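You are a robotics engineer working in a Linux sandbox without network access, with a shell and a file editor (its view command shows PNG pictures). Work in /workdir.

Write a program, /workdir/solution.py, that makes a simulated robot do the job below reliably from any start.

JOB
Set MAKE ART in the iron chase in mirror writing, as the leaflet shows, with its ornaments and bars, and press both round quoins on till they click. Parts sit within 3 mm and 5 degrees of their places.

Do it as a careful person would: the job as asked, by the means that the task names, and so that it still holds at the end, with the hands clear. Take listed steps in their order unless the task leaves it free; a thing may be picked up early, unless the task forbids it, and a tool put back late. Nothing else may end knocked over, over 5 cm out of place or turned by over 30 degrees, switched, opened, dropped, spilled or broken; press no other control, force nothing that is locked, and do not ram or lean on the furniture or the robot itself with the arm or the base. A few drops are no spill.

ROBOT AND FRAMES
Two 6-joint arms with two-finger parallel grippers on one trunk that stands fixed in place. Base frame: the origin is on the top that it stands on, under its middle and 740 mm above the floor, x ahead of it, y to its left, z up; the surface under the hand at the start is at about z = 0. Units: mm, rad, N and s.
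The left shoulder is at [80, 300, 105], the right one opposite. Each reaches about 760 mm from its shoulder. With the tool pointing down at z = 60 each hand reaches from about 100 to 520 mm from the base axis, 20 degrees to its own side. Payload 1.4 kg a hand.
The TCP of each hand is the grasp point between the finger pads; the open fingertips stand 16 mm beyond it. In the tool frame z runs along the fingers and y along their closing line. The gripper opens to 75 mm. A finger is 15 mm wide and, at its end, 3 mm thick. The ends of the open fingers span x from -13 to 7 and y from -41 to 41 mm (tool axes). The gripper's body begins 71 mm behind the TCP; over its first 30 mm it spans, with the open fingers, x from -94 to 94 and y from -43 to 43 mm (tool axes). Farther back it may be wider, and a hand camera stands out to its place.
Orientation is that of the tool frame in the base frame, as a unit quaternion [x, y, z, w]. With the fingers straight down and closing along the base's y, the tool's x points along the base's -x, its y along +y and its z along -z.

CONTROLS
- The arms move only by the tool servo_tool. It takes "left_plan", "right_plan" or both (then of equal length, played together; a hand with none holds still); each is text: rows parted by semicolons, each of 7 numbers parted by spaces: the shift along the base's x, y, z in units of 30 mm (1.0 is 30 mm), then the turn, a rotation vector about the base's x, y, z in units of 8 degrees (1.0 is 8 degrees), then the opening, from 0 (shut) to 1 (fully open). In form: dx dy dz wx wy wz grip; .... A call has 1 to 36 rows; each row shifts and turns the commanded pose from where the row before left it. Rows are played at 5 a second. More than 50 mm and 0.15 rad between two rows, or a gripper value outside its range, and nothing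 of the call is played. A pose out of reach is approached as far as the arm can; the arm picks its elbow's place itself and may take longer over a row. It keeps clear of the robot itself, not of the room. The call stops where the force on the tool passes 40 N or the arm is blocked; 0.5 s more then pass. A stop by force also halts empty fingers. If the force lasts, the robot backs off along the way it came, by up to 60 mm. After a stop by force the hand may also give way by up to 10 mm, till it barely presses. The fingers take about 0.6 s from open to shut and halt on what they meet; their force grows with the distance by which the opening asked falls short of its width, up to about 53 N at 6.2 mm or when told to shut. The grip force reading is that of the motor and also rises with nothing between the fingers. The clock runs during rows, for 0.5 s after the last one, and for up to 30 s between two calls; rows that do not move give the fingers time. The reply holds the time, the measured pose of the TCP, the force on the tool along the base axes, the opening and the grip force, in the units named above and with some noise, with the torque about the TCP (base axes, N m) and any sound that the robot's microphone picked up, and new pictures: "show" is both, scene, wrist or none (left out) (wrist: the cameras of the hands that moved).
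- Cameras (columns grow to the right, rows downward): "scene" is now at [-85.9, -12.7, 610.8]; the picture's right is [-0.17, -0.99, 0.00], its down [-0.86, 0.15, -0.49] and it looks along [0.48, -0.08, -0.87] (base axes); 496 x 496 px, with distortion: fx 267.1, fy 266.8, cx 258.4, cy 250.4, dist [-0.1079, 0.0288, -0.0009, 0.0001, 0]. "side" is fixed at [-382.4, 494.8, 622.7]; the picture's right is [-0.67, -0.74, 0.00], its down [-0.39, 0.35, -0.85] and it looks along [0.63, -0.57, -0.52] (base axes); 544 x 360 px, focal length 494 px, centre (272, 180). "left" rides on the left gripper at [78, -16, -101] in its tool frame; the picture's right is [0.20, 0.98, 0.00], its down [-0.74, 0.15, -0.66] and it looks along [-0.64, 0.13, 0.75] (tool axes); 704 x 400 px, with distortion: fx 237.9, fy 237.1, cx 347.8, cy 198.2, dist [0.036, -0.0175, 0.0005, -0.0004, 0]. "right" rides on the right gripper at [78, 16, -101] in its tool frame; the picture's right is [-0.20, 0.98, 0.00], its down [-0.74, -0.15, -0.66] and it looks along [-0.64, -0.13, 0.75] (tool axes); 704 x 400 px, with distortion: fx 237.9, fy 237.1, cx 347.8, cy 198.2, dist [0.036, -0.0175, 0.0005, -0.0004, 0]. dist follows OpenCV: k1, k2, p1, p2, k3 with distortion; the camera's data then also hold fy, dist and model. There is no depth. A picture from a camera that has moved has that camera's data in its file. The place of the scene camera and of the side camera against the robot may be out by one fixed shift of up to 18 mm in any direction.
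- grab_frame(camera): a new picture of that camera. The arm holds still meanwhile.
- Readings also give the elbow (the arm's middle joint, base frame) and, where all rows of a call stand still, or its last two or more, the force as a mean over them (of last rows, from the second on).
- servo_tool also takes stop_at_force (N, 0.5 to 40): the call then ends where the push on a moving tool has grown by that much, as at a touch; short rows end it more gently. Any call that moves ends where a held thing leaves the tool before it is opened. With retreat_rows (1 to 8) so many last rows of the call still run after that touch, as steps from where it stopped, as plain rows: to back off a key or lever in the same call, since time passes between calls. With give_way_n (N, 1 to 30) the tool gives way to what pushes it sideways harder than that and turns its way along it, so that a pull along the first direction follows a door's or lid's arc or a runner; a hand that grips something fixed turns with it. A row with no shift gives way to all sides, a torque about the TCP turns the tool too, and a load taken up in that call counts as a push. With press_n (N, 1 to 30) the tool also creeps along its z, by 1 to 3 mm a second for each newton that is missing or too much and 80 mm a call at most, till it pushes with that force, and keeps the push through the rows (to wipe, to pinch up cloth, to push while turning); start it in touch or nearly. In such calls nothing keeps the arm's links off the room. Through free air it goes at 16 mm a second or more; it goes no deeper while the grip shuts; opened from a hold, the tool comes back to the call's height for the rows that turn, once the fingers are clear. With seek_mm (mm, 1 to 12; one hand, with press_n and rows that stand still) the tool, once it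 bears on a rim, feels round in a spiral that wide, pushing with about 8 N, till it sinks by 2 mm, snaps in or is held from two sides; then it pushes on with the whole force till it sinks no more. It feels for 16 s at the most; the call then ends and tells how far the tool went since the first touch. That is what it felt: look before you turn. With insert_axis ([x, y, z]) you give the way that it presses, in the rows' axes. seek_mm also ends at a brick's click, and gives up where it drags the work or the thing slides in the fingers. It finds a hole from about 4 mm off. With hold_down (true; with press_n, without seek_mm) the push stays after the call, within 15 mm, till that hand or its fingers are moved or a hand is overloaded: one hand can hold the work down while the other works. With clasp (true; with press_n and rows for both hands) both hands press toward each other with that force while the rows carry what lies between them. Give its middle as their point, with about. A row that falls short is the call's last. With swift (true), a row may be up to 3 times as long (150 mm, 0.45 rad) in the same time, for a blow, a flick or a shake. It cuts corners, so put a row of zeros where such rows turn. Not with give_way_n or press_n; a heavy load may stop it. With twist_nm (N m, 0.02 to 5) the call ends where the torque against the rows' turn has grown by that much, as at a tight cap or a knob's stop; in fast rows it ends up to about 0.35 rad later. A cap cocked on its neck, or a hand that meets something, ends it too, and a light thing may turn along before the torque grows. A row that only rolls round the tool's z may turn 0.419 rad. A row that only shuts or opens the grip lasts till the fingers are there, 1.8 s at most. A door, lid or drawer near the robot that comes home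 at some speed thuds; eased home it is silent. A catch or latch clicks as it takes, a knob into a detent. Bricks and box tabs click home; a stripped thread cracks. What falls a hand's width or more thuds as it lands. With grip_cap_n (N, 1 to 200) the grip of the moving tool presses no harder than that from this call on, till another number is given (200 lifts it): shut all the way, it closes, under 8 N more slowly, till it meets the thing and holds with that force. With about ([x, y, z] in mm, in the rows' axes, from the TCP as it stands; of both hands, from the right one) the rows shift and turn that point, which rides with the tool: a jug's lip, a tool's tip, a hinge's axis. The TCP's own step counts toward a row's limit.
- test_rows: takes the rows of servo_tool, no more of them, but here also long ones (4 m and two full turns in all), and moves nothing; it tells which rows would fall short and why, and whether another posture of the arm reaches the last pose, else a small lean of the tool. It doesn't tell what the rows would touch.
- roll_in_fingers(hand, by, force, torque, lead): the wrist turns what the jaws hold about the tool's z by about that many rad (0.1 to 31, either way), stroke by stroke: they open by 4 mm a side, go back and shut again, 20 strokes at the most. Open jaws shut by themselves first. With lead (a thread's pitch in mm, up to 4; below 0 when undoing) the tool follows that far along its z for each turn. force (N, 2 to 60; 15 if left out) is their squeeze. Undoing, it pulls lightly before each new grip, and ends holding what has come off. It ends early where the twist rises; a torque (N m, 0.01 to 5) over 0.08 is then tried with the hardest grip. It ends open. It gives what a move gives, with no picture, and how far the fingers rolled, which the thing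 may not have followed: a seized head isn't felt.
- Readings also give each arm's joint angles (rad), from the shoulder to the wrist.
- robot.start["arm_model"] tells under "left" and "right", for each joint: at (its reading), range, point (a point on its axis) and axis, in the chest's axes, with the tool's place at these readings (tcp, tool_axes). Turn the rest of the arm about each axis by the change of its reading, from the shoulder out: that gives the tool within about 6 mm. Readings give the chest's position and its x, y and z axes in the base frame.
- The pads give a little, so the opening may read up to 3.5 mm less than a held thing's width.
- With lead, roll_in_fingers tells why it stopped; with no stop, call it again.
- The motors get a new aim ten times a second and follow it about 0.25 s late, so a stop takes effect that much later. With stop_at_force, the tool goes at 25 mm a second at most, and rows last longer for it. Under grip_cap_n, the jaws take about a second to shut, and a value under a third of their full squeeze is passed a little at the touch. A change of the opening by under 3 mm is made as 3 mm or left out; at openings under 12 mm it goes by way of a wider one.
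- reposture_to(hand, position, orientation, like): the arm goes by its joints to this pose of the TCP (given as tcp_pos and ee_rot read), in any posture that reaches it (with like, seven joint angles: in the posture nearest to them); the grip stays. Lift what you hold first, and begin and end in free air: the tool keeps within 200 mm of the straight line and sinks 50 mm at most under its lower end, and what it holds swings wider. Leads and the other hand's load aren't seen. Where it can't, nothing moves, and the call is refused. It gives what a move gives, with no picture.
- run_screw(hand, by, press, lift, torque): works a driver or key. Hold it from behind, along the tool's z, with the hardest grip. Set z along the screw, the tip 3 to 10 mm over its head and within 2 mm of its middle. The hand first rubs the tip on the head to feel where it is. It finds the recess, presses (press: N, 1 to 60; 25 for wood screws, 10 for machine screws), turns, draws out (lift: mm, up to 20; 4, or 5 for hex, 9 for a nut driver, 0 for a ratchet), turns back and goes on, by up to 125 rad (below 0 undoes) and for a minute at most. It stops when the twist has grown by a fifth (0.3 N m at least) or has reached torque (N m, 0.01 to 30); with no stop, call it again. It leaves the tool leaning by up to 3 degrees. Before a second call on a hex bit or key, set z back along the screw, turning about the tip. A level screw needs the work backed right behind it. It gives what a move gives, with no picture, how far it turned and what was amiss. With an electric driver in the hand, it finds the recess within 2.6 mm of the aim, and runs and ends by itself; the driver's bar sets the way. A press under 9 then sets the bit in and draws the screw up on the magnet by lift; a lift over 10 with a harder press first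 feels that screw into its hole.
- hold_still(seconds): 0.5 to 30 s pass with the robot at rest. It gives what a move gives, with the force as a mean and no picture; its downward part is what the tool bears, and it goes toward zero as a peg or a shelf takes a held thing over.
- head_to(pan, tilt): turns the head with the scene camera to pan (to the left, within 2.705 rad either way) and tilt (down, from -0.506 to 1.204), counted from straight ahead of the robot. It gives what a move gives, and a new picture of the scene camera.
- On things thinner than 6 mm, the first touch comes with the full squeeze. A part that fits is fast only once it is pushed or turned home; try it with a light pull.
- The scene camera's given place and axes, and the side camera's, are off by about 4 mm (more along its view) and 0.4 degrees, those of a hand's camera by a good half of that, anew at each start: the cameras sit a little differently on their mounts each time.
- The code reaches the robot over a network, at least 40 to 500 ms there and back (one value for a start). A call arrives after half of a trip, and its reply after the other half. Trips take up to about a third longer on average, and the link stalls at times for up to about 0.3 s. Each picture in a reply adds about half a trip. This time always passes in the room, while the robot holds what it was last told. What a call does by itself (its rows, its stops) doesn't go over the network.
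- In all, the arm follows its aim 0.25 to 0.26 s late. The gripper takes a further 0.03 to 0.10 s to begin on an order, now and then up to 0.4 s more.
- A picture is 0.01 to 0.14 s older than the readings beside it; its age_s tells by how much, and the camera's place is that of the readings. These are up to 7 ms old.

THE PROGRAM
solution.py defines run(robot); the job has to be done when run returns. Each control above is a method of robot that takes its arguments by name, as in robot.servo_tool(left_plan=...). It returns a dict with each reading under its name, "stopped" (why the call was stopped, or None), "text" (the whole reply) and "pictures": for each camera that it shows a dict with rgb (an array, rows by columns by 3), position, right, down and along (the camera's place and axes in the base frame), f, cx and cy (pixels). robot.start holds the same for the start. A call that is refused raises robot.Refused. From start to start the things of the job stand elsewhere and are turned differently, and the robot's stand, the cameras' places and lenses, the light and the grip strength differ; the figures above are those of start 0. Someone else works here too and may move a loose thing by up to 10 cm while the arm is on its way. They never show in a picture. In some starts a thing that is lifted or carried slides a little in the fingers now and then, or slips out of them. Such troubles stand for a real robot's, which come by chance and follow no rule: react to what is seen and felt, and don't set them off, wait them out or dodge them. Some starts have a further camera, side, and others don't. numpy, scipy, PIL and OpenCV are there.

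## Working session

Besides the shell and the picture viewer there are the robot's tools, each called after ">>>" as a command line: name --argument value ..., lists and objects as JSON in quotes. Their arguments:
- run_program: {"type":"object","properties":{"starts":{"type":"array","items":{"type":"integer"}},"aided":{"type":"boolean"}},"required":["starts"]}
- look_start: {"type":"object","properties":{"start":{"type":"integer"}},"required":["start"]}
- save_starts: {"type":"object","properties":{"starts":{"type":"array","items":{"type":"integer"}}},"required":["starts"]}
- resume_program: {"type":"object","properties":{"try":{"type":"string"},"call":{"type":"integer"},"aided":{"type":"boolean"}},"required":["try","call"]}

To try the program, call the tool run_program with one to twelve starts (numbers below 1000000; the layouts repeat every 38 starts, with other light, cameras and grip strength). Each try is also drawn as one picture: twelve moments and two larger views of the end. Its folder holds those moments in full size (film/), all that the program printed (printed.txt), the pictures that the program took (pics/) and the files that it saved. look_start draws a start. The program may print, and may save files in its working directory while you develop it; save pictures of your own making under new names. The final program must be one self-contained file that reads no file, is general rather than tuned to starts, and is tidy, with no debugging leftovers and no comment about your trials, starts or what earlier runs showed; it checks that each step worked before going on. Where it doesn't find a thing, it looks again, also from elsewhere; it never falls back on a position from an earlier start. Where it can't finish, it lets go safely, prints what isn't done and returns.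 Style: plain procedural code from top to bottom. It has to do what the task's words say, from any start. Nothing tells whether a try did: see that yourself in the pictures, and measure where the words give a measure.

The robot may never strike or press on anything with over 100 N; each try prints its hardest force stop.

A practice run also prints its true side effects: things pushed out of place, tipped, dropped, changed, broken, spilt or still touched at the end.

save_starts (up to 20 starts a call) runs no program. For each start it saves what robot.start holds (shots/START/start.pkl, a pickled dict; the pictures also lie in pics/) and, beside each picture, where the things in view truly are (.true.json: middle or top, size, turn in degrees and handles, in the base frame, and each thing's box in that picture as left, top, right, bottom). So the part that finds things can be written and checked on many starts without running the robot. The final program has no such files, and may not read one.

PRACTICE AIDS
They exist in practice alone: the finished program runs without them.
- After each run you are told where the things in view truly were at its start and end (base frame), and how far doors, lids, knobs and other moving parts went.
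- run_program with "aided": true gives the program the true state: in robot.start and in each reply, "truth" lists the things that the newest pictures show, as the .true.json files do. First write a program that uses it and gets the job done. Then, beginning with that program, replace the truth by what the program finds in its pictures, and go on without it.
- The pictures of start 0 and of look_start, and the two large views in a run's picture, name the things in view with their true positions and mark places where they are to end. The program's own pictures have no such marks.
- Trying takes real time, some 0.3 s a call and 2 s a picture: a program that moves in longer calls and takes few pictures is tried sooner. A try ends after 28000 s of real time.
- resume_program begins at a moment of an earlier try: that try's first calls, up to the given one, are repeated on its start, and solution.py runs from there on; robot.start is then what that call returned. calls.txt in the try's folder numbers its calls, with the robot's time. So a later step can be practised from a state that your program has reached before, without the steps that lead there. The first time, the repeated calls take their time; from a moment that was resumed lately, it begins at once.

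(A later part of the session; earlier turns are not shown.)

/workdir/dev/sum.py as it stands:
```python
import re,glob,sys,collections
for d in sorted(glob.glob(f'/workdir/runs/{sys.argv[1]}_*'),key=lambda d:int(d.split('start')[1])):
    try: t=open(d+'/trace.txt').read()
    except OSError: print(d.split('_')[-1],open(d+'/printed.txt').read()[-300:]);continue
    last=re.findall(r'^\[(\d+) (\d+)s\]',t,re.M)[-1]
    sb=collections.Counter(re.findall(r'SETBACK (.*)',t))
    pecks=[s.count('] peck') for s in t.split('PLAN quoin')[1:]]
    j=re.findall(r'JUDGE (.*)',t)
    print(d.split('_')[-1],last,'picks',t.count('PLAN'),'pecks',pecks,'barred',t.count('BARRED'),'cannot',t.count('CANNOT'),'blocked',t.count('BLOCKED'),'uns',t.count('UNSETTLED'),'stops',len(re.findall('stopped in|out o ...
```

>>> run_program --starts '[67,96,51,142,143,76,79,90,112,102,77,181]' --aided true

```text
start 67: the program ran to its end; ended at 1329 s after 753 calls; force stops 0; side effects: none; picture: runs/035_start67/film.png
truly, at the start (base frame, mm): iron chase middle [305.0, -94.0, 8.0], turned -90.0 degrees; letter m block middle [79.0, -126.0, 12.0], turned -57.0 degrees; letter a block middle [372.0, 67.0, 12.0], turned 160.0 degrees; letter k block middle [129.0, -42.0, 12.0], turned -70.0 degrees; letter e block middle [153.0, 311.0, 12.0], turned -16.0 degrees; diamond ornament block middle [257.0, 78.0, 12.0], turned 173.0 degrees; letter a block middle [368.0, 184.0, 12.0], turned -75.0 degrees; letter r block middle [133.0, 168.0, 12.0], turned -86.0 degrees; letter t block middle [318.0, 325.0, 12.0], turned 75.0 degrees; tree ornament block middle [294.0, 221.0, 12.0], turned -31.0 degrees; long spacing bar middle [405.0, -225.0, 7.0], turned 5.0 degrees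; long spacing bar middle [173.0, -339.0, 7.0], turned -76.0 degrees; side bar middle [362.0, -291.0, 7.0], turned -152.0 degrees; round quoin middle [163.0, -176.0, 10.0], turned -60.0 degrees; round quoin middle [310.0, -449.0, 10.0], turned 150.0 degrees; ink tin middle [634.0, 370.0, 28.0], turned 0.0 degrees
truly, at the end (base frame, mm): iron chase middle [365.0, -97.0, 8.0], turned -91.0 degrees; letter m block middle [413.0, -166.0, 17.0], turned -91.0 degrees; letter a block middle [413.0, -129.0, 17.0], turned -91.0 degrees; letter k block middle [414.0, -96.0, 17.0], turned -91.0 degrees; letter e block middle [414.0, -65.0, 17.0], turned -91.0 degrees; diamond ornament block middle [357.0, -176.0, 17.0], turned 89.0 degrees; letter a block middle [357.0, -149.0, 17.0], turned -91.0 degrees; letter r block middle [358.0, -116.0, 17.0], turned -91.0 degrees; letter t block middle [358.0, -85.0, 17.0], turned -91.0 degrees; tree ornament block middle [358.0, -60.0, 17.0], turned -91.0 degrees; long spacing bar middle [386.0, -118.0, 12.0], turned 89.0 degrees; long spacing bar middle [329.0, -117.0, 12.0], turned 90.0 degrees; side bar middle [380.0, -43.0, 12.0], turned 179.0 degrees; round quoin middle [380.0, -22.0, 15.0], turned -65.0 degrees; round quoin middle [308.0, -117.0, 15.0], turned 88.0 degrees; ink tin middle [634.0, 370.0, 28.0], turned 0.0 degrees
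The form is set and both quoins have clicked.

start 96: the simulator could not run this start; take another

start 51: the program ran to its end; ended at 1710 s after 1030 calls; force stops 0; side effects: none; picture: runs/035_start51/film.png
truly, at the start (base frame, mm): iron chase middle [184.0, -72.0, 8.0], turned -164.0 degrees; letter m block middle [368.0, 339.0, 12.0], turned -153.0 degrees; letter a block middle [219.0, 295.0, 12.0], turned 109.0 degrees; letter k block middle [509.0, 307.0, 12.0], turned -115.0 degrees; letter e block middle [277.0, 228.0, 12.0], turned 66.0 degrees; diamond ornament block middle [308.0, 126.0, 12.0], turned -141.0 degrees; letter a block middle [220.0, 381.0, 12.0], turned -94.0 degrees; letter r block middle [448.0, 101.0, 12.0], turned -15.0 degrees; letter t block middle [177.0, 123.0, 12.0], turned -12.0 degrees; tree ornament block middle [286.0, 320.0, 12.0], turned 25.0 degrees; long spacing bar middle [403.0, -178.0, 7.0], turned -10.0 degrees; long spacing bar middle [460.0, 10.0, 7.0], turned 155.0 degrees; side bar middle [412.0, -342.0, 7.0], turned 167.0 degrees; round quoin middle [285.0, -261.0, 10.0], turned 111.0 degrees; round quoin middle [461.0, -63.0, 10.0], turned 32.0 degrees; ink tin middle [699.0, 320.0, 28.0], turned 0.0 degrees
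truly, at the end (base frame, mm): iron chase middle [184.0, -72.0, 8.0], turned -164.0 degrees; letter m block middle [132.0, -138.0, 17.0], turned -164.0 degrees; letter a block middle [132.0, -79.0, 17.0], turned -164.0 degrees; letter k block middle [200.0, -118.0, 17.0], turned -164.0 degrees; letter e block middle [229.0, -110.0, 17.0], turned -164.0 degrees; diamond ornament block middle [106.0, -87.0, 17.0], turned -164.0 degrees; letter a block middle [167.0, -128.0, 17.0], turned -164.0 degrees; letter r block middle [164.0, -70.0, 17.0], turned -164.0 degrees; letter t block middle [194.0, -61.0, 17.0], turned -164.0 degrees; tree ornament block middle [218.0, -55.0, 17.0], turned -164.0 degrees; long spacing bar middle [170.0, -98.0, 12.0], turned 16.0 degrees; long spacing bar middle [155.0, -42.0, 12.0], turned -165.0 degrees; side bar middle [241.0, -70.0, 12.0], turned -74.0 degrees; round quoin middle [261.0, -64.0, 15.0], turned 8.0 degrees; round quoin middle [149.0, -23.0, 15.0], turned -1.0 degrees
The form is set and both quoins have clicked.

start 142: the program ran to its end; ended at 1371 s after 769 calls; force stops 0; side effects: none; picture: runs/035_start142/film.png
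truly, at the start (base frame, mm): iron chase middle [346.0, 14.0, 8.0], turned -175.0 degrees; letter m block middle [489.0, 280.0, 12.0], turned 74.0 degrees; letter a block middle [147.0, 292.0, 12.0], turned 124.0 degrees; letter k block middle [335.0, -123.0, 12.0], turned -143.0 degrees; letter e block middle [396.0, 205.0, 12.0], turned -20.0 degrees; diamond ornament block middle [79.0, 29.0, 12.0], turned -7.0 degrees; letter a block middle [293.0, 259.0, 12.0], turned -15.0 degrees; letter r block middle [184.0, 96.0, 12.0], turned -7.0 degrees; letter t block middle [342.0, 405.0, 12.0], turned -1.0 degrees; tree ornament block middle [294.0, 184.0, 12.0], turned 0.0 degrees; long spacing bar middle [167.0, -161.0, 7.0], turned -96.0 degrees; long spacing bar middle [408.0, -402.0, 7.0], turned 3.0 degrees; side bar middle [509.0, -247.0, 7.0], turned 147.0 degrees; round quoin middle [419.0, -207.0, 10.0], turned -177.0 degrees; round quoin middle [490.0, -33.0, 10.0], turned 126.0 degrees; ink tin middle [699.0, 320.0, 28.0], turned 0.0 degrees
truly, at the end (base frame, mm): iron chase middle [346.0, 14.0, 8.0], turned -175.0 degrees; letter m block middle [282.0, -41.0, 17.0], turned -175.0 degrees; letter a block middle [293.0, 16.0, 17.0], turned -175.0 degrees; letter k block middle [352.0, -35.0, 17.0], turned -175.0 degrees; letter e block middle [383.0, -32.0, 17.0], turned -175.0 degrees; diamond ornament block middle [267.0, 14.0, 17.0], turned 5.0 degrees; letter a block middle [319.0, -38.0, 17.0], turned -175.0 degrees; letter r block middle [326.0, 19.0, 17.0], turned -175.0 degrees; letter t block middle [358.0, 22.0, 17.0], turned -175.0 degrees; tree ornament block middle [382.0, 24.0, 17.0], turned -175.0 degrees; long spacing bar middle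 [323.0, 47.0, 12.0], turned -175.0 degrees; long spacing bar middle [327.0, -9.0, 12.0], turned 5.0 degrees; side bar middle [401.0, 4.0, 12.0], turned -85.0 degrees; round quoin middle [422.0, 6.0, 15.0], turned 143.0 degrees; round quoin middle [321.0, 68.0, 15.0], turned 172.0 degrees
Trying again: lost sight of the diamond
The form is set and both quoins have clicked.

start 143: the program ran to its end; ended at 1430 s after 841 calls; force stops 1, the hardest at 40 N; side effects: none; picture: runs/035_start143/film.png
truly, at the start (base frame, mm): iron chase middle [305.0, -94.0, 8.0], turned -90.0 degrees; letter m block middle [79.0, -126.0, 12.0], turned -57.0 degrees; letter a block middle [372.0, 67.0, 12.0], turned 160.0 degrees; letter k block middle [129.0, -42.0, 12.0], turned -70.0 degrees; letter e block middle [153.0, 311.0, 12.0], turned -16.0 degrees; diamond ornament block middle [257.0, 78.0, 12.0], turned 173.0 degrees; letter a block middle [368.0, 184.0, 12.0], turned -75.0 degrees; letter r block middle [133.0, 168.0, 12.0], turned -86.0 degrees; letter t block middle [318.0, 325.0, 12.0], turned 75.0 degrees; tree ornament block middle [294.0, 221.0, 12.0], turned -31.0 degrees; long spacing bar middle [405.0, -225.0, 7.0], turned 5.0 degrees; long spacing bar middle [173.0, -339.0, 7.0], turned -76.0 degrees; side bar middle [362.0, -291.0, 7.0], turned -152.0 degrees; round quoin middle [163.0, -176.0, 10.0], turned -60.0 degrees; round quoin middle [310.0, -449.0, 10.0], turned 150.0 degrees; ink tin middle [634.0, 370.0, 28.0], turned 0.0 degrees
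truly, at the end (base frame, mm): iron chase middle [306.0, -94.0, 8.0], turned -90.0 degrees; letter m block middle [354.0, -163.0, 17.0], turned -90.0 degrees; letter a block middle [354.0, -126.0, 17.0], turned -90.0 degrees; letter k block middle [354.0, -92.0, 17.0], turned -90.0 degrees; letter e block middle [354.0, -62.0, 17.0], turned -90.0 degrees; diamond ornament block middle [298.0, -173.0, 17.0], turned 90.0 degrees; letter a block middle [298.0, -146.0, 17.0], turned -90.0 degrees; letter r block middle [298.0, -113.0, 17.0], turned -90.0 degrees; letter t block middle [298.0, -82.0, 17.0], turned -90.0 degrees; tree ornament block middle [298.0, -57.0, 17.0], turned -90.0 degrees; long spacing bar middle [326.0, -115.0, 12.0], turned 90.0 degrees; long spacing bar middle [270.0, -114.0, 12.0], turned 90.0 degrees; side bar middle [320.0, -40.0, 12.0], turned 179.0 degrees; round quoin middle [319.0, -19.0, 15.0], turned -79.0 degrees; round quoin middle [249.0, -115.0, 15.0], turned 84.0 degrees; ink tin middle [634.0, 370.0, 28.0], turned 0.0 degrees
Trying again: lost sight of the A
The form is set and both quoins have clicked.

start 76: the program ran to its end; ended at 1335 s after 798 calls; force stops 0; side effects: none; picture: runs/035_start76/film.png
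truly, at the start (base frame, mm): iron chase middle [298.0, -64.0, 8.0], turned -91.0 degrees; letter m block middle [335.0, 153.0, 12.0], turned -42.0 degrees; letter a block middle [251.0, 150.0, 12.0], turned -35.0 degrees; letter k block middle [465.0, 21.0, 12.0], turned -44.0 degrees; letter e block middle [109.0, 126.0, 12.0], turned -25.0 degrees; diamond ornament block middle [522.0, 230.0, 12.0], turned -71.0 degrees; letter a block middle [167.0, 201.0, 12.0], turned -27.0 degrees; letter r block middle [154.0, -262.0, 12.0], turned -179.0 degrees; letter t block middle [242.0, 275.0, 12.0], turned 150.0 degrees; tree ornament block middle [106.0, -111.0, 12.0], turned 153.0 degrees; long spacing bar middle [216.0, -293.0, 7.0], turned -89.0 degrees; long spacing bar middle [238.0, -444.0, 7.0], turned -18.0 degrees; side bar middle [306.0, -255.0, 7.0], turned -41.0 degrees; round quoin middle [349.0, -362.0, 10.0], turned 40.0 degrees; round quoin middle [431.0, -172.0, 10.0], turned 85.0 degrees; ink tin middle [634.0, 370.0, 28.0], turned 0.0 degrees
truly, at the end (base frame, mm): iron chase middle [298.0, -64.0, 8.0], turned -91.0 degrees; letter m block middle [345.0, -134.0, 17.0], turned -91.0 degrees; letter a block middle [346.0, -97.0, 17.0], turned -91.0 degrees; letter k block middle [347.0, -64.0, 17.0], turned -91.0 degrees; letter e block middle [347.0, -33.0, 17.0], turned -91.0 degrees; diamond ornament block middle [289.0, -143.0, 17.0], turned -91.0 degrees; letter a block middle [290.0, -116.0, 17.0], turned -91.0 degrees; letter r block middle [290.0, -83.0, 17.0], turned -91.0 degrees; letter t block middle [291.0, -52.0, 17.0], turned -91.0 degrees; tree ornament block middle [291.0, -28.0, 17.0], turned -91.0 degrees; long spacing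 bar middle [262.0, -84.0, 12.0], turned -91.0 degrees; long spacing bar middle [318.0, -85.0, 12.0], turned 89.0 degrees; side bar middle [313.0, -10.0, 12.0], turned -2.0 degrees; round quoin middle [313.0, 11.0, 15.0], turned -178.0 degrees; round quoin middle [241.0, -84.0, 15.0], turned 165.0 degrees; ink tin middle [634.0, 370.0, 28.0], turned 0.0 degrees
Trying again: lost sight of the M
Trying again: lost sight of the quoin
The form is set and both quoins have clicked.

start 79: the program ran to its end; ended at 1695 s after 918 calls; force stops 0; side effects: none; picture: runs/035_start79/film.png
truly, at the start (base frame, mm): iron chase middle [313.0, 120.0, 8.0], turned -6.0 degrees; letter m block middle [133.0, 421.0, 12.0], turned 54.0 degrees; letter a block middle [322.0, 306.0, 12.0], turned 92.0 degrees; letter k block middle [389.0, 465.0, 12.0], turned 143.0 degrees; letter e block middle [487.0, 182.0, 12.0], turned -19.0 degrees; diamond ornament block middle [150.0, 329.0, 12.0], turned 103.0 degrees; letter a block middle [530.0, 404.0, 12.0], turned 66.0 degrees; letter r block middle [93.0, 112.0, 12.0], turned -9.0 degrees; letter t block middle [314.0, 485.0, 12.0], turned -51.0 degrees; tree ornament block middle [477.0, 20.0, 12.0], turned 25.0 degrees; long spacing bar middle [138.0, -153.0, 7.0], turned -107.0 degrees; long spacing bar middle [416.0, -290.0, 7.0], turned 154.0 degrees; side bar middle [291.0, -71.0, 7.0], turned -163.0 degrees; round quoin middle [450.0, -125.0, 10.0], turned 109.0 degrees; round quoin middle [471.0, -56.0, 10.0], turned 78.0 degrees; leaflet middle [647.0, 65.0, 133.0], turned -91.0 degrees
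truly, at the end (base frame, mm): iron chase middle [313.0, 120.0, 8.0], turned -6.0 degrees; letter m block middle [386.0, 161.0, 17.0], turned -6.0 degrees; letter a block middle [349.0, 165.0, 17.0], turned -6.0 degrees; letter k block middle [316.0, 169.0, 17.0], turned -6.0 degrees; letter e block middle [286.0, 172.0, 17.0], turned -6.0 degrees; diamond ornament block middle [390.0, 104.0, 17.0], turned -6.0 degrees; letter a block middle [364.0, 107.0, 17.0], turned -6.0 degrees; letter r block middle [331.0, 111.0, 17.0], turned -6.0 degrees; letter t block middle [300.0, 114.0, 17.0], turned -6.0 degrees; tree ornament block middle [275.0, 116.0, 17.0], turned -6.0 degrees; long spacing bar middle [335.0, 138.0, 12.0], turned -6.0 degrees; long spacing bar middle [329.0, 82.0, 12.0], turned 174.0 degrees; side bar middle [260.0, 140.0, 12.0], turned -96.0 degrees; round quoin middle [239.0, 142.0, 15.0], turned 7.0 degrees; round quoin middle [327.0, 61.0, 15.0], turned 128.0 degrees
The form is set and both quoins have clicked.

start 90: the program ran to its end; ended at 1518 s after 988 calls; force stops 0; side effects: none; picture: runs/035_start90/film.png
truly, at the start (base frame, mm): iron chase middle [313.0, -203.0, 8.0], turned 10.0 degrees; letter m block middle [469.0, -174.0, 12.0], turned 12.0 degrees; letter a block middle [338.0, -35.0, 12.0], turned 55.0 degrees; letter k block middle [403.0, -22.0, 12.0], turned 93.0 degrees; letter e block middle [142.0, -145.0, 12.0], turned -169.0 degrees; diamond ornament block middle [159.0, -276.0, 12.0], turned -98.0 degrees; letter a block middle [163.0, 203.0, 12.0], turned 110.0 degrees; letter r block middle [509.0, 65.0, 12.0], turned 29.0 degrees; letter t block middle [483.0, 174.0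, 12.0], turned 147.0 degrees; tree ornament block middle [112.0, -40.0, 12.0], turned 5.0 degrees; long spacing bar middle [238.0, -395.0, 7.0], turned -118.0 degrees; long spacing bar middle [328.0, -439.0, 7.0], turned -92.0 degrees; side bar middle [410.0, -430.0, 7.0], turned 177.0 degrees; round quoin middle [436.0, -598.0, 10.0], turned 94.0 degrees; round quoin middle [489.0, -339.0, 10.0], turned -134.0 degrees; leaflet middle [654.0, -170.0, 133.0], turned -93.0 degrees
truly, at the end (base frame, mm): iron chase middle [313.0, -203.0, 8.0], turned 10.0 degrees; letter m block middle [372.0, -142.0, 17.0], turned 10.0 degrees; letter a block middle [336.0, -149.0, 17.0], turned 10.0 degrees; letter k block middle [303.0, -155.0, 17.0], turned 10.0 degrees; letter e block middle [273.0, -160.0, 17.0], turned 10.0 degrees; diamond ornament block middle [392.0, -196.0, 17.0], turned -170.0 degrees; letter a block middle [366.0, -200.0, 17.0], turned 10.0 degrees; letter r block middle [333.0, -206.0, 17.0], turned 10.0 degrees; letter t block middle [303.0, -212.0, 17.0], turned 10.0 degrees; tree ornament block middle [278.0, -216.0, 17.0], turned 10.0 degrees; long spacing bar middle [330.0, -178.0, 12.0], turned -170.0 degrees; long spacing bar middle [340.0, -233.0, 12.0], turned 10.0 degrees; side bar middle [257.0, -198.0, 12.0], turned -81.0 degrees; round quoin middle [343.0, -255.0, 15.0], turned -155.0 degrees; round quoin middle [236.0, -202.0, 15.0], turned -14.0 degrees
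The form is set and both quoins have clicked.

start 112: the program ran to its end; ended at 1365 s after 791 calls; force stops 0; side effects: none; picture: runs/035_start112/film.png
truly, at the start (base frame, mm): iron chase middle [376.0, -269.0, 8.0], turned -7.0 degrees; letter m block middle [114.0, 96.0, 12.0], turned -156.0 degrees; letter a block middle [274.0, 136.0, 12.0], turned -148.0 degrees; letter k block middle [175.0, -46.0, 12.0], turned 44.0 degrees; letter e block middle [176.0, 53.0, 12.0], turned -15.0 degrees; diamond ornament block middle [141.0, -238.0, 12.0], turned 50.0 degrees; letter a block middle [400.0, 55.0, 12.0], turned -59.0 degrees; letter r block middle [507.0, -114.0, 12.0], turned -154.0 degrees; letter t block middle [429.0, -70.0, 12.0], turned -61.0 degrees; tree ornament block middle [289.0, -55.0, 12.0], turned 69.0 degrees; long spacing bar middle [440.0, -560.0, 7.0], turned -166.0 degrees; long spacing bar middle [163.0, -364.0, 7.0], turned -92.0 degrees; side bar middle [514.0, -432.0, 7.0], turned -92.0 degrees; round quoin middle [359.0, -403.0, 10.0], turned -34.0 degrees; round quoin middle [245.0, -400.0, 10.0], turned 108.0 degrees; ink tin middle [684.0, 220.0, 28.0], turned 0.0 degrees
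truly, at the end (base frame, mm): iron chase middle [376.0, -269.0, 8.0], turned -7.0 degrees; letter m block middle [450.0, -229.0, 17.0], turned -7.0 degrees; letter a block middle [427.0, -282.0, 17.0], turned -7.0 degrees; letter k block middle [380.0, -221.0, 17.0], turned -7.0 degrees; letter e block middle [349.0, -217.0, 17.0], turned -7.0 degrees; diamond ornament block middle [454.0, -285.0, 17.0], turned -7.0 degrees; letter a block middle [413.0, -224.0, 17.0], turned -7.0 degrees; letter r block middle [394.0, -279.0, 17.0], turned -6.0 degrees; letter t block middle [363.0, -275.0, 17.0], turned -6.0 degrees; tree ornament block middle [338.0, -272.0, 17.0], turned -6.0 degrees; long spacing bar middle [399.0, -251.0, 12.0], turned 173.0 degrees; long spacing bar middle [392.0, -307.0, 12.0], turned -6.0 degrees; side bar middle [323.0, -248.0, 12.0], turned -98.0 degrees; round quoin middle [303.0, -247.0, 15.0], turned -101.0 degrees; round quoin middle [390.0, -328.0, 15.0], turned 126.0 degrees
Trying again: something lies beside the diamond
The form is set and both quoins have clicked.

start 102: the program ran to its end; ended at 1276 s after 758 calls; force stops 0; side effects: none; picture: runs/035_start102/film.png
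truly, at the start (base frame, mm): iron chase middle [349.0, -40.0, 8.0], turned -90.0 degrees; letter m block middle [486.0, -157.0, 12.0], turned -140.0 degrees; letter a block middle [372.0, 306.0, 12.0], turned -52.0 degrees; letter k block middle [249.0, 183.0, 12.0], turned -101.0 degrees; letter e block middle [312.0, 400.0, 12.0], turned -143.0 degrees; diamond ornament block middle [111.0, 172.0, 12.0], turned 179.0 degrees; letter a block middle [405.0, 206.0, 12.0], turned -80.0 degrees; letter r block middle [247.0, 98.0, 12.0], turned 83.0 degrees; letter t block middle [147.0, -13.0, 12.0], turned -4.0 degrees; tree ornament block middle [500.0, 313.0, 12.0], turned 11.0 degrees; long spacing bar middle [337.0, -426.0, 7.0], turned -18.0 degrees; long spacing bar middle [163.0, -82.0, 7.0], turned 161.0 degrees; side bar middle [287.0, -275.0, 7.0], turned 122.0 degrees; round quoin middle [495.0, -284.0, 10.0], turned -58.0 degrees; round quoin middle [270.0, -183.0, 10.0], turned 55.0 degrees; ink tin middle [699.0, 320.0, 28.0], turned 0.0 degrees
truly, at the end (base frame, mm): iron chase middle [349.0, -40.0, 8.0], turned -90.0 degrees; letter m block middle [398.0, -109.0, 17.0], turned -90.0 degrees; letter a block middle [342.0, -92.0, 17.0], turned -90.0 degrees; letter k block middle [398.0, -38.0, 17.0], turned -90.0 degrees; letter e block middle [398.0, -8.0, 17.0], turned -90.0 degrees; diamond ornament block middle [341.0, -119.0, 17.0], turned 90.0 degrees; letter a block middle [398.0, -72.0, 17.0], turned -90.0 degrees; letter r block middle [342.0, -59.0, 17.0], turned -90.0 degrees; letter t block middle [342.0, -28.0, 17.0], turned -90.0 degrees; tree ornament block middle [342.0, -3.0, 17.0], turned -90.0 degrees; long spacing bar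 middle [370.0, -61.0, 12.0], turned 90.0 degrees; long spacing bar middle [313.0, -61.0, 12.0], turned 89.0 degrees; side bar middle [363.0, 14.0, 12.0], turned 180.0 degrees; round quoin middle [292.0, -60.0, 15.0], turned -163.0 degrees; round quoin middle [363.0, 35.0, 15.0], turned 13.0 degrees
The form is set and both quoins have clicked.

start 77: the program ran to its end; ended at 1165 s after 726 calls; force stops 0; side effects: none; picture: runs/035_start77/film.png
truly, at the start (base frame, mm): iron chase middle [323.0, 288.0, 8.0], turned 89.0 degrees; letter m block middle [355.0, 531.0, 12.0], turned -114.0 degrees; letter a block middle [421.0, 672.0, 12.0], turned -171.0 degrees; letter k block middle [163.0, 510.0, 12.0], turned -175.0 degrees; letter e block middle [276.0, 587.0, 12.0], turned 7.0 degrees; letter a block middle [394.0, 436.0, 12.0], turned -175.0 degrees; letter r block middle [190.0, 334.0, 12.0], turned 120.0 degrees; letter t block middle [304.0, 470.0, 12.0], turned 104.0 degrees; tree ornament block middle [439.0, 527.0, 12.0], turned 153.0 degrees; long spacing bar middle [399.0, -37.0, 7.0], turned 136.0 degrees; long spacing bar middle [196.0, 108.0, 7.0], turned -79.0 degrees; side bar middle [387.0, 93.0, 7.0], turned -102.0 degrees; round quoin middle [174.0, 257.0, 10.0], turned 129.0 degrees; round quoin middle [85.0, -45.0, 10.0], turned 158.0 degrees
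truly, at the end (base frame, mm): iron chase middle [323.0, 288.0, 8.0], turned 89.0 degrees; letter m block middle [275.0, 358.0, 17.0], turned 89.0 degrees; letter a block middle [331.0, 340.0, 17.0], turned 89.0 degrees; letter k block middle [274.0, 287.0, 17.0], turned 89.0 degrees; letter e block middle [274.0, 256.0, 17.0], turned 89.0 degrees; diamond ornament block middle [332.0, 367.0, 17.0], turned 89.0 degrees; letter a block middle [275.0, 321.0, 17.0], turned 89.0 degrees; letter r block middle [331.0, 307.0, 17.0], turned 89.0 degrees; letter t block middle [330.0, 276.0, 17.0], turned 89.0 degrees; tree ornament block middle [330.0, 251.0, 17.0], turned 89.0 degrees; long spacing bar middle [359.0, 308.0, 12.0], turned -91.0 degrees; long spacing bar middle [303.0, 309.0, 12.0], turned -91.0 degrees; side bar middle [308.0, 234.0, 12.0], turned -1.0 degrees; round quoin middle [380.0, 307.0, 15.0], turned 116.0 degrees; round quoin middle [308.0, 213.0, 15.0], turned 55.0 degrees; leaflet middle [586.0, 294.0, 133.0], turned -90.0 degrees
The form is set and both quoins have clicked.

start 181: the program ran to its end; ended at 1386 s after 869 calls; force stops 0; side effects: none; picture: runs/035_start181/film.png
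truly, at the start (base frame, mm): iron chase middle [305.0, -94.0, 8.0], turned -90.0 degrees; letter m block middle [79.0, -126.0, 12.0], turned -57.0 degrees; letter a block middle [372.0, 67.0, 12.0], turned 160.0 degrees; letter k block middle [129.0, -42.0, 12.0], turned -70.0 degrees; letter e block middle [153.0, 311.0, 12.0], turned -16.0 degrees; diamond ornament block middle [257.0, 78.0, 12.0], turned 173.0 degrees; letter a block middle [368.0, 184.0, 12.0], turned -75.0 degrees; letter r block middle [133.0, 168.0, 12.0], turned -86.0 degrees; letter t block middle [318.0, 325.0, 12.0], turned 75.0 degrees; tree ornament block middle [294.0, 221.0, 12.0], turned -31.0 degrees; long spacing bar middle [405.0, -225.0, 7.0], turned 5.0 degrees; long spacing bar middle [173.0, -339.0, 7.0], turned -76.0 degrees; side bar middle [362.0, -291.0, 7.0], turned -152.0 degrees; round quoin middle [163.0, -176.0, 10.0], turned -60.0 degrees; round quoin middle [310.0, -449.0, 10.0], turned 150.0 degrees; ink tin middle [634.0, 370.0, 28.0], turned 0.0 degrees
truly, at the end (base frame, mm): iron chase middle [306.0, -94.0, 8.0], turned -90.0 degrees; letter m block middle [354.0, -163.0, 17.0], turned -90.0 degrees; letter a block middle [354.0, -126.0, 17.0], turned -90.0 degrees; letter k block middle [354.0, -92.0, 17.0], turned -90.0 degrees; letter e block middle [354.0, -62.0, 17.0], turned -90.0 degrees; diamond ornament block middle [298.0, -173.0, 17.0], turned 90.0 degrees; letter a block middle [298.0, -146.0, 17.0], turned -90.0 degrees; letter r block middle [298.0, -113.0, 17.0], turned -90.0 degrees; letter t block middle [298.0, -82.0, 17.0], turned -90.0 degrees; tree ornament block middle [298.0, -57.0, 17.0], turned -90.0 degrees; long spacing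 bar middle [326.0, -115.0, 12.0], turned 90.0 degrees; long spacing bar middle [270.0, -114.0, 12.0], turned 90.0 degrees; side bar middle [320.0, -39.0, 12.0], turned 179.0 degrees; round quoin middle [319.0, -19.0, 15.0], turned 11.0 degrees; round quoin middle [249.0, -115.0, 15.0], turned -137.0 degrees; ink tin middle [634.0, 370.0, 28.0], turned 0.0 degrees
The form is set and both quoins have clicked.
```

```bash
cd /workdir && python3 dev/sum.py 035; cat runs/035_start51/printed.txt | tail -30
```

```text
start51 ('1030', '1710') picks 14 pecks [1, 1] barred 2 cannot 0 blocked 1 uns 0 stops 0 thud 0 {} worst 1.86 []
start67 ('753', '1329') picks 16 pecks [1, 1] barred 0 cannot 10 blocked 0 uns 0 stops 0 thud 0 {} worst 0.85 []
start76 ('798', '1335') picks 17 pecks [0, 1, 1] barred 0 cannot 0 blocked 0 uns 1 stops 0 thud 0 {'lost sight of the M': 1, 'lost sight of the quoin': 1} worst 1.68 []
start77 ('726', '1165') picks 14 pecks [1, 1] barred 0 cannot 1 blocked 0 uns 0 stops 0 thud 0 {} worst 0.79 []
start79 ('918', '1695') picks 16 pecks [1, 4] barred 0 cannot 1 blocked 0 uns 1 stops 0 thud 0 {} worst 1.11 []
start90 ('988', '1518') picks 15 pecks [1, 1] barred 0 cannot 0 blocked 0 uns 1 stops 0 thud 0 {} worst 1.54 []
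start102 ('758', '1276') picks 15 pecks [1, 1] barred 0 cannot 2 blocked 0 uns 0 stops 0 thud 0 {} worst 0.94 []
start112 ('791', '1365') picks 16 pecks [1, 1] barred 0 cannot 2 blocked 0 uns 0 stops 0 thud 0 {'something lies beside the diamond': 1} worst 1.31 []
start142 ('769', '1371') picks 16 pecks [3, 1] barred 0 cannot 0 blocked 0 uns 0 stops 0 thud 0 {'lost sight of the diamond': 1} worst 1.27 []
start143 ('841', '1430') picks 17 pecks [1, 1] barred 0 cannot 11 blocked 2 uns 1 stops 1 thud 0 {'lost sight of the A': 1} worst 1.3 []
start181 ('869', '1386') picks 16 pecks [1, 2] barred 0 cannot 13 blocked 0 uns 0 stops 0 thud 0 {} worst 1.3 []
The form is set and both quoins have clicked.
```

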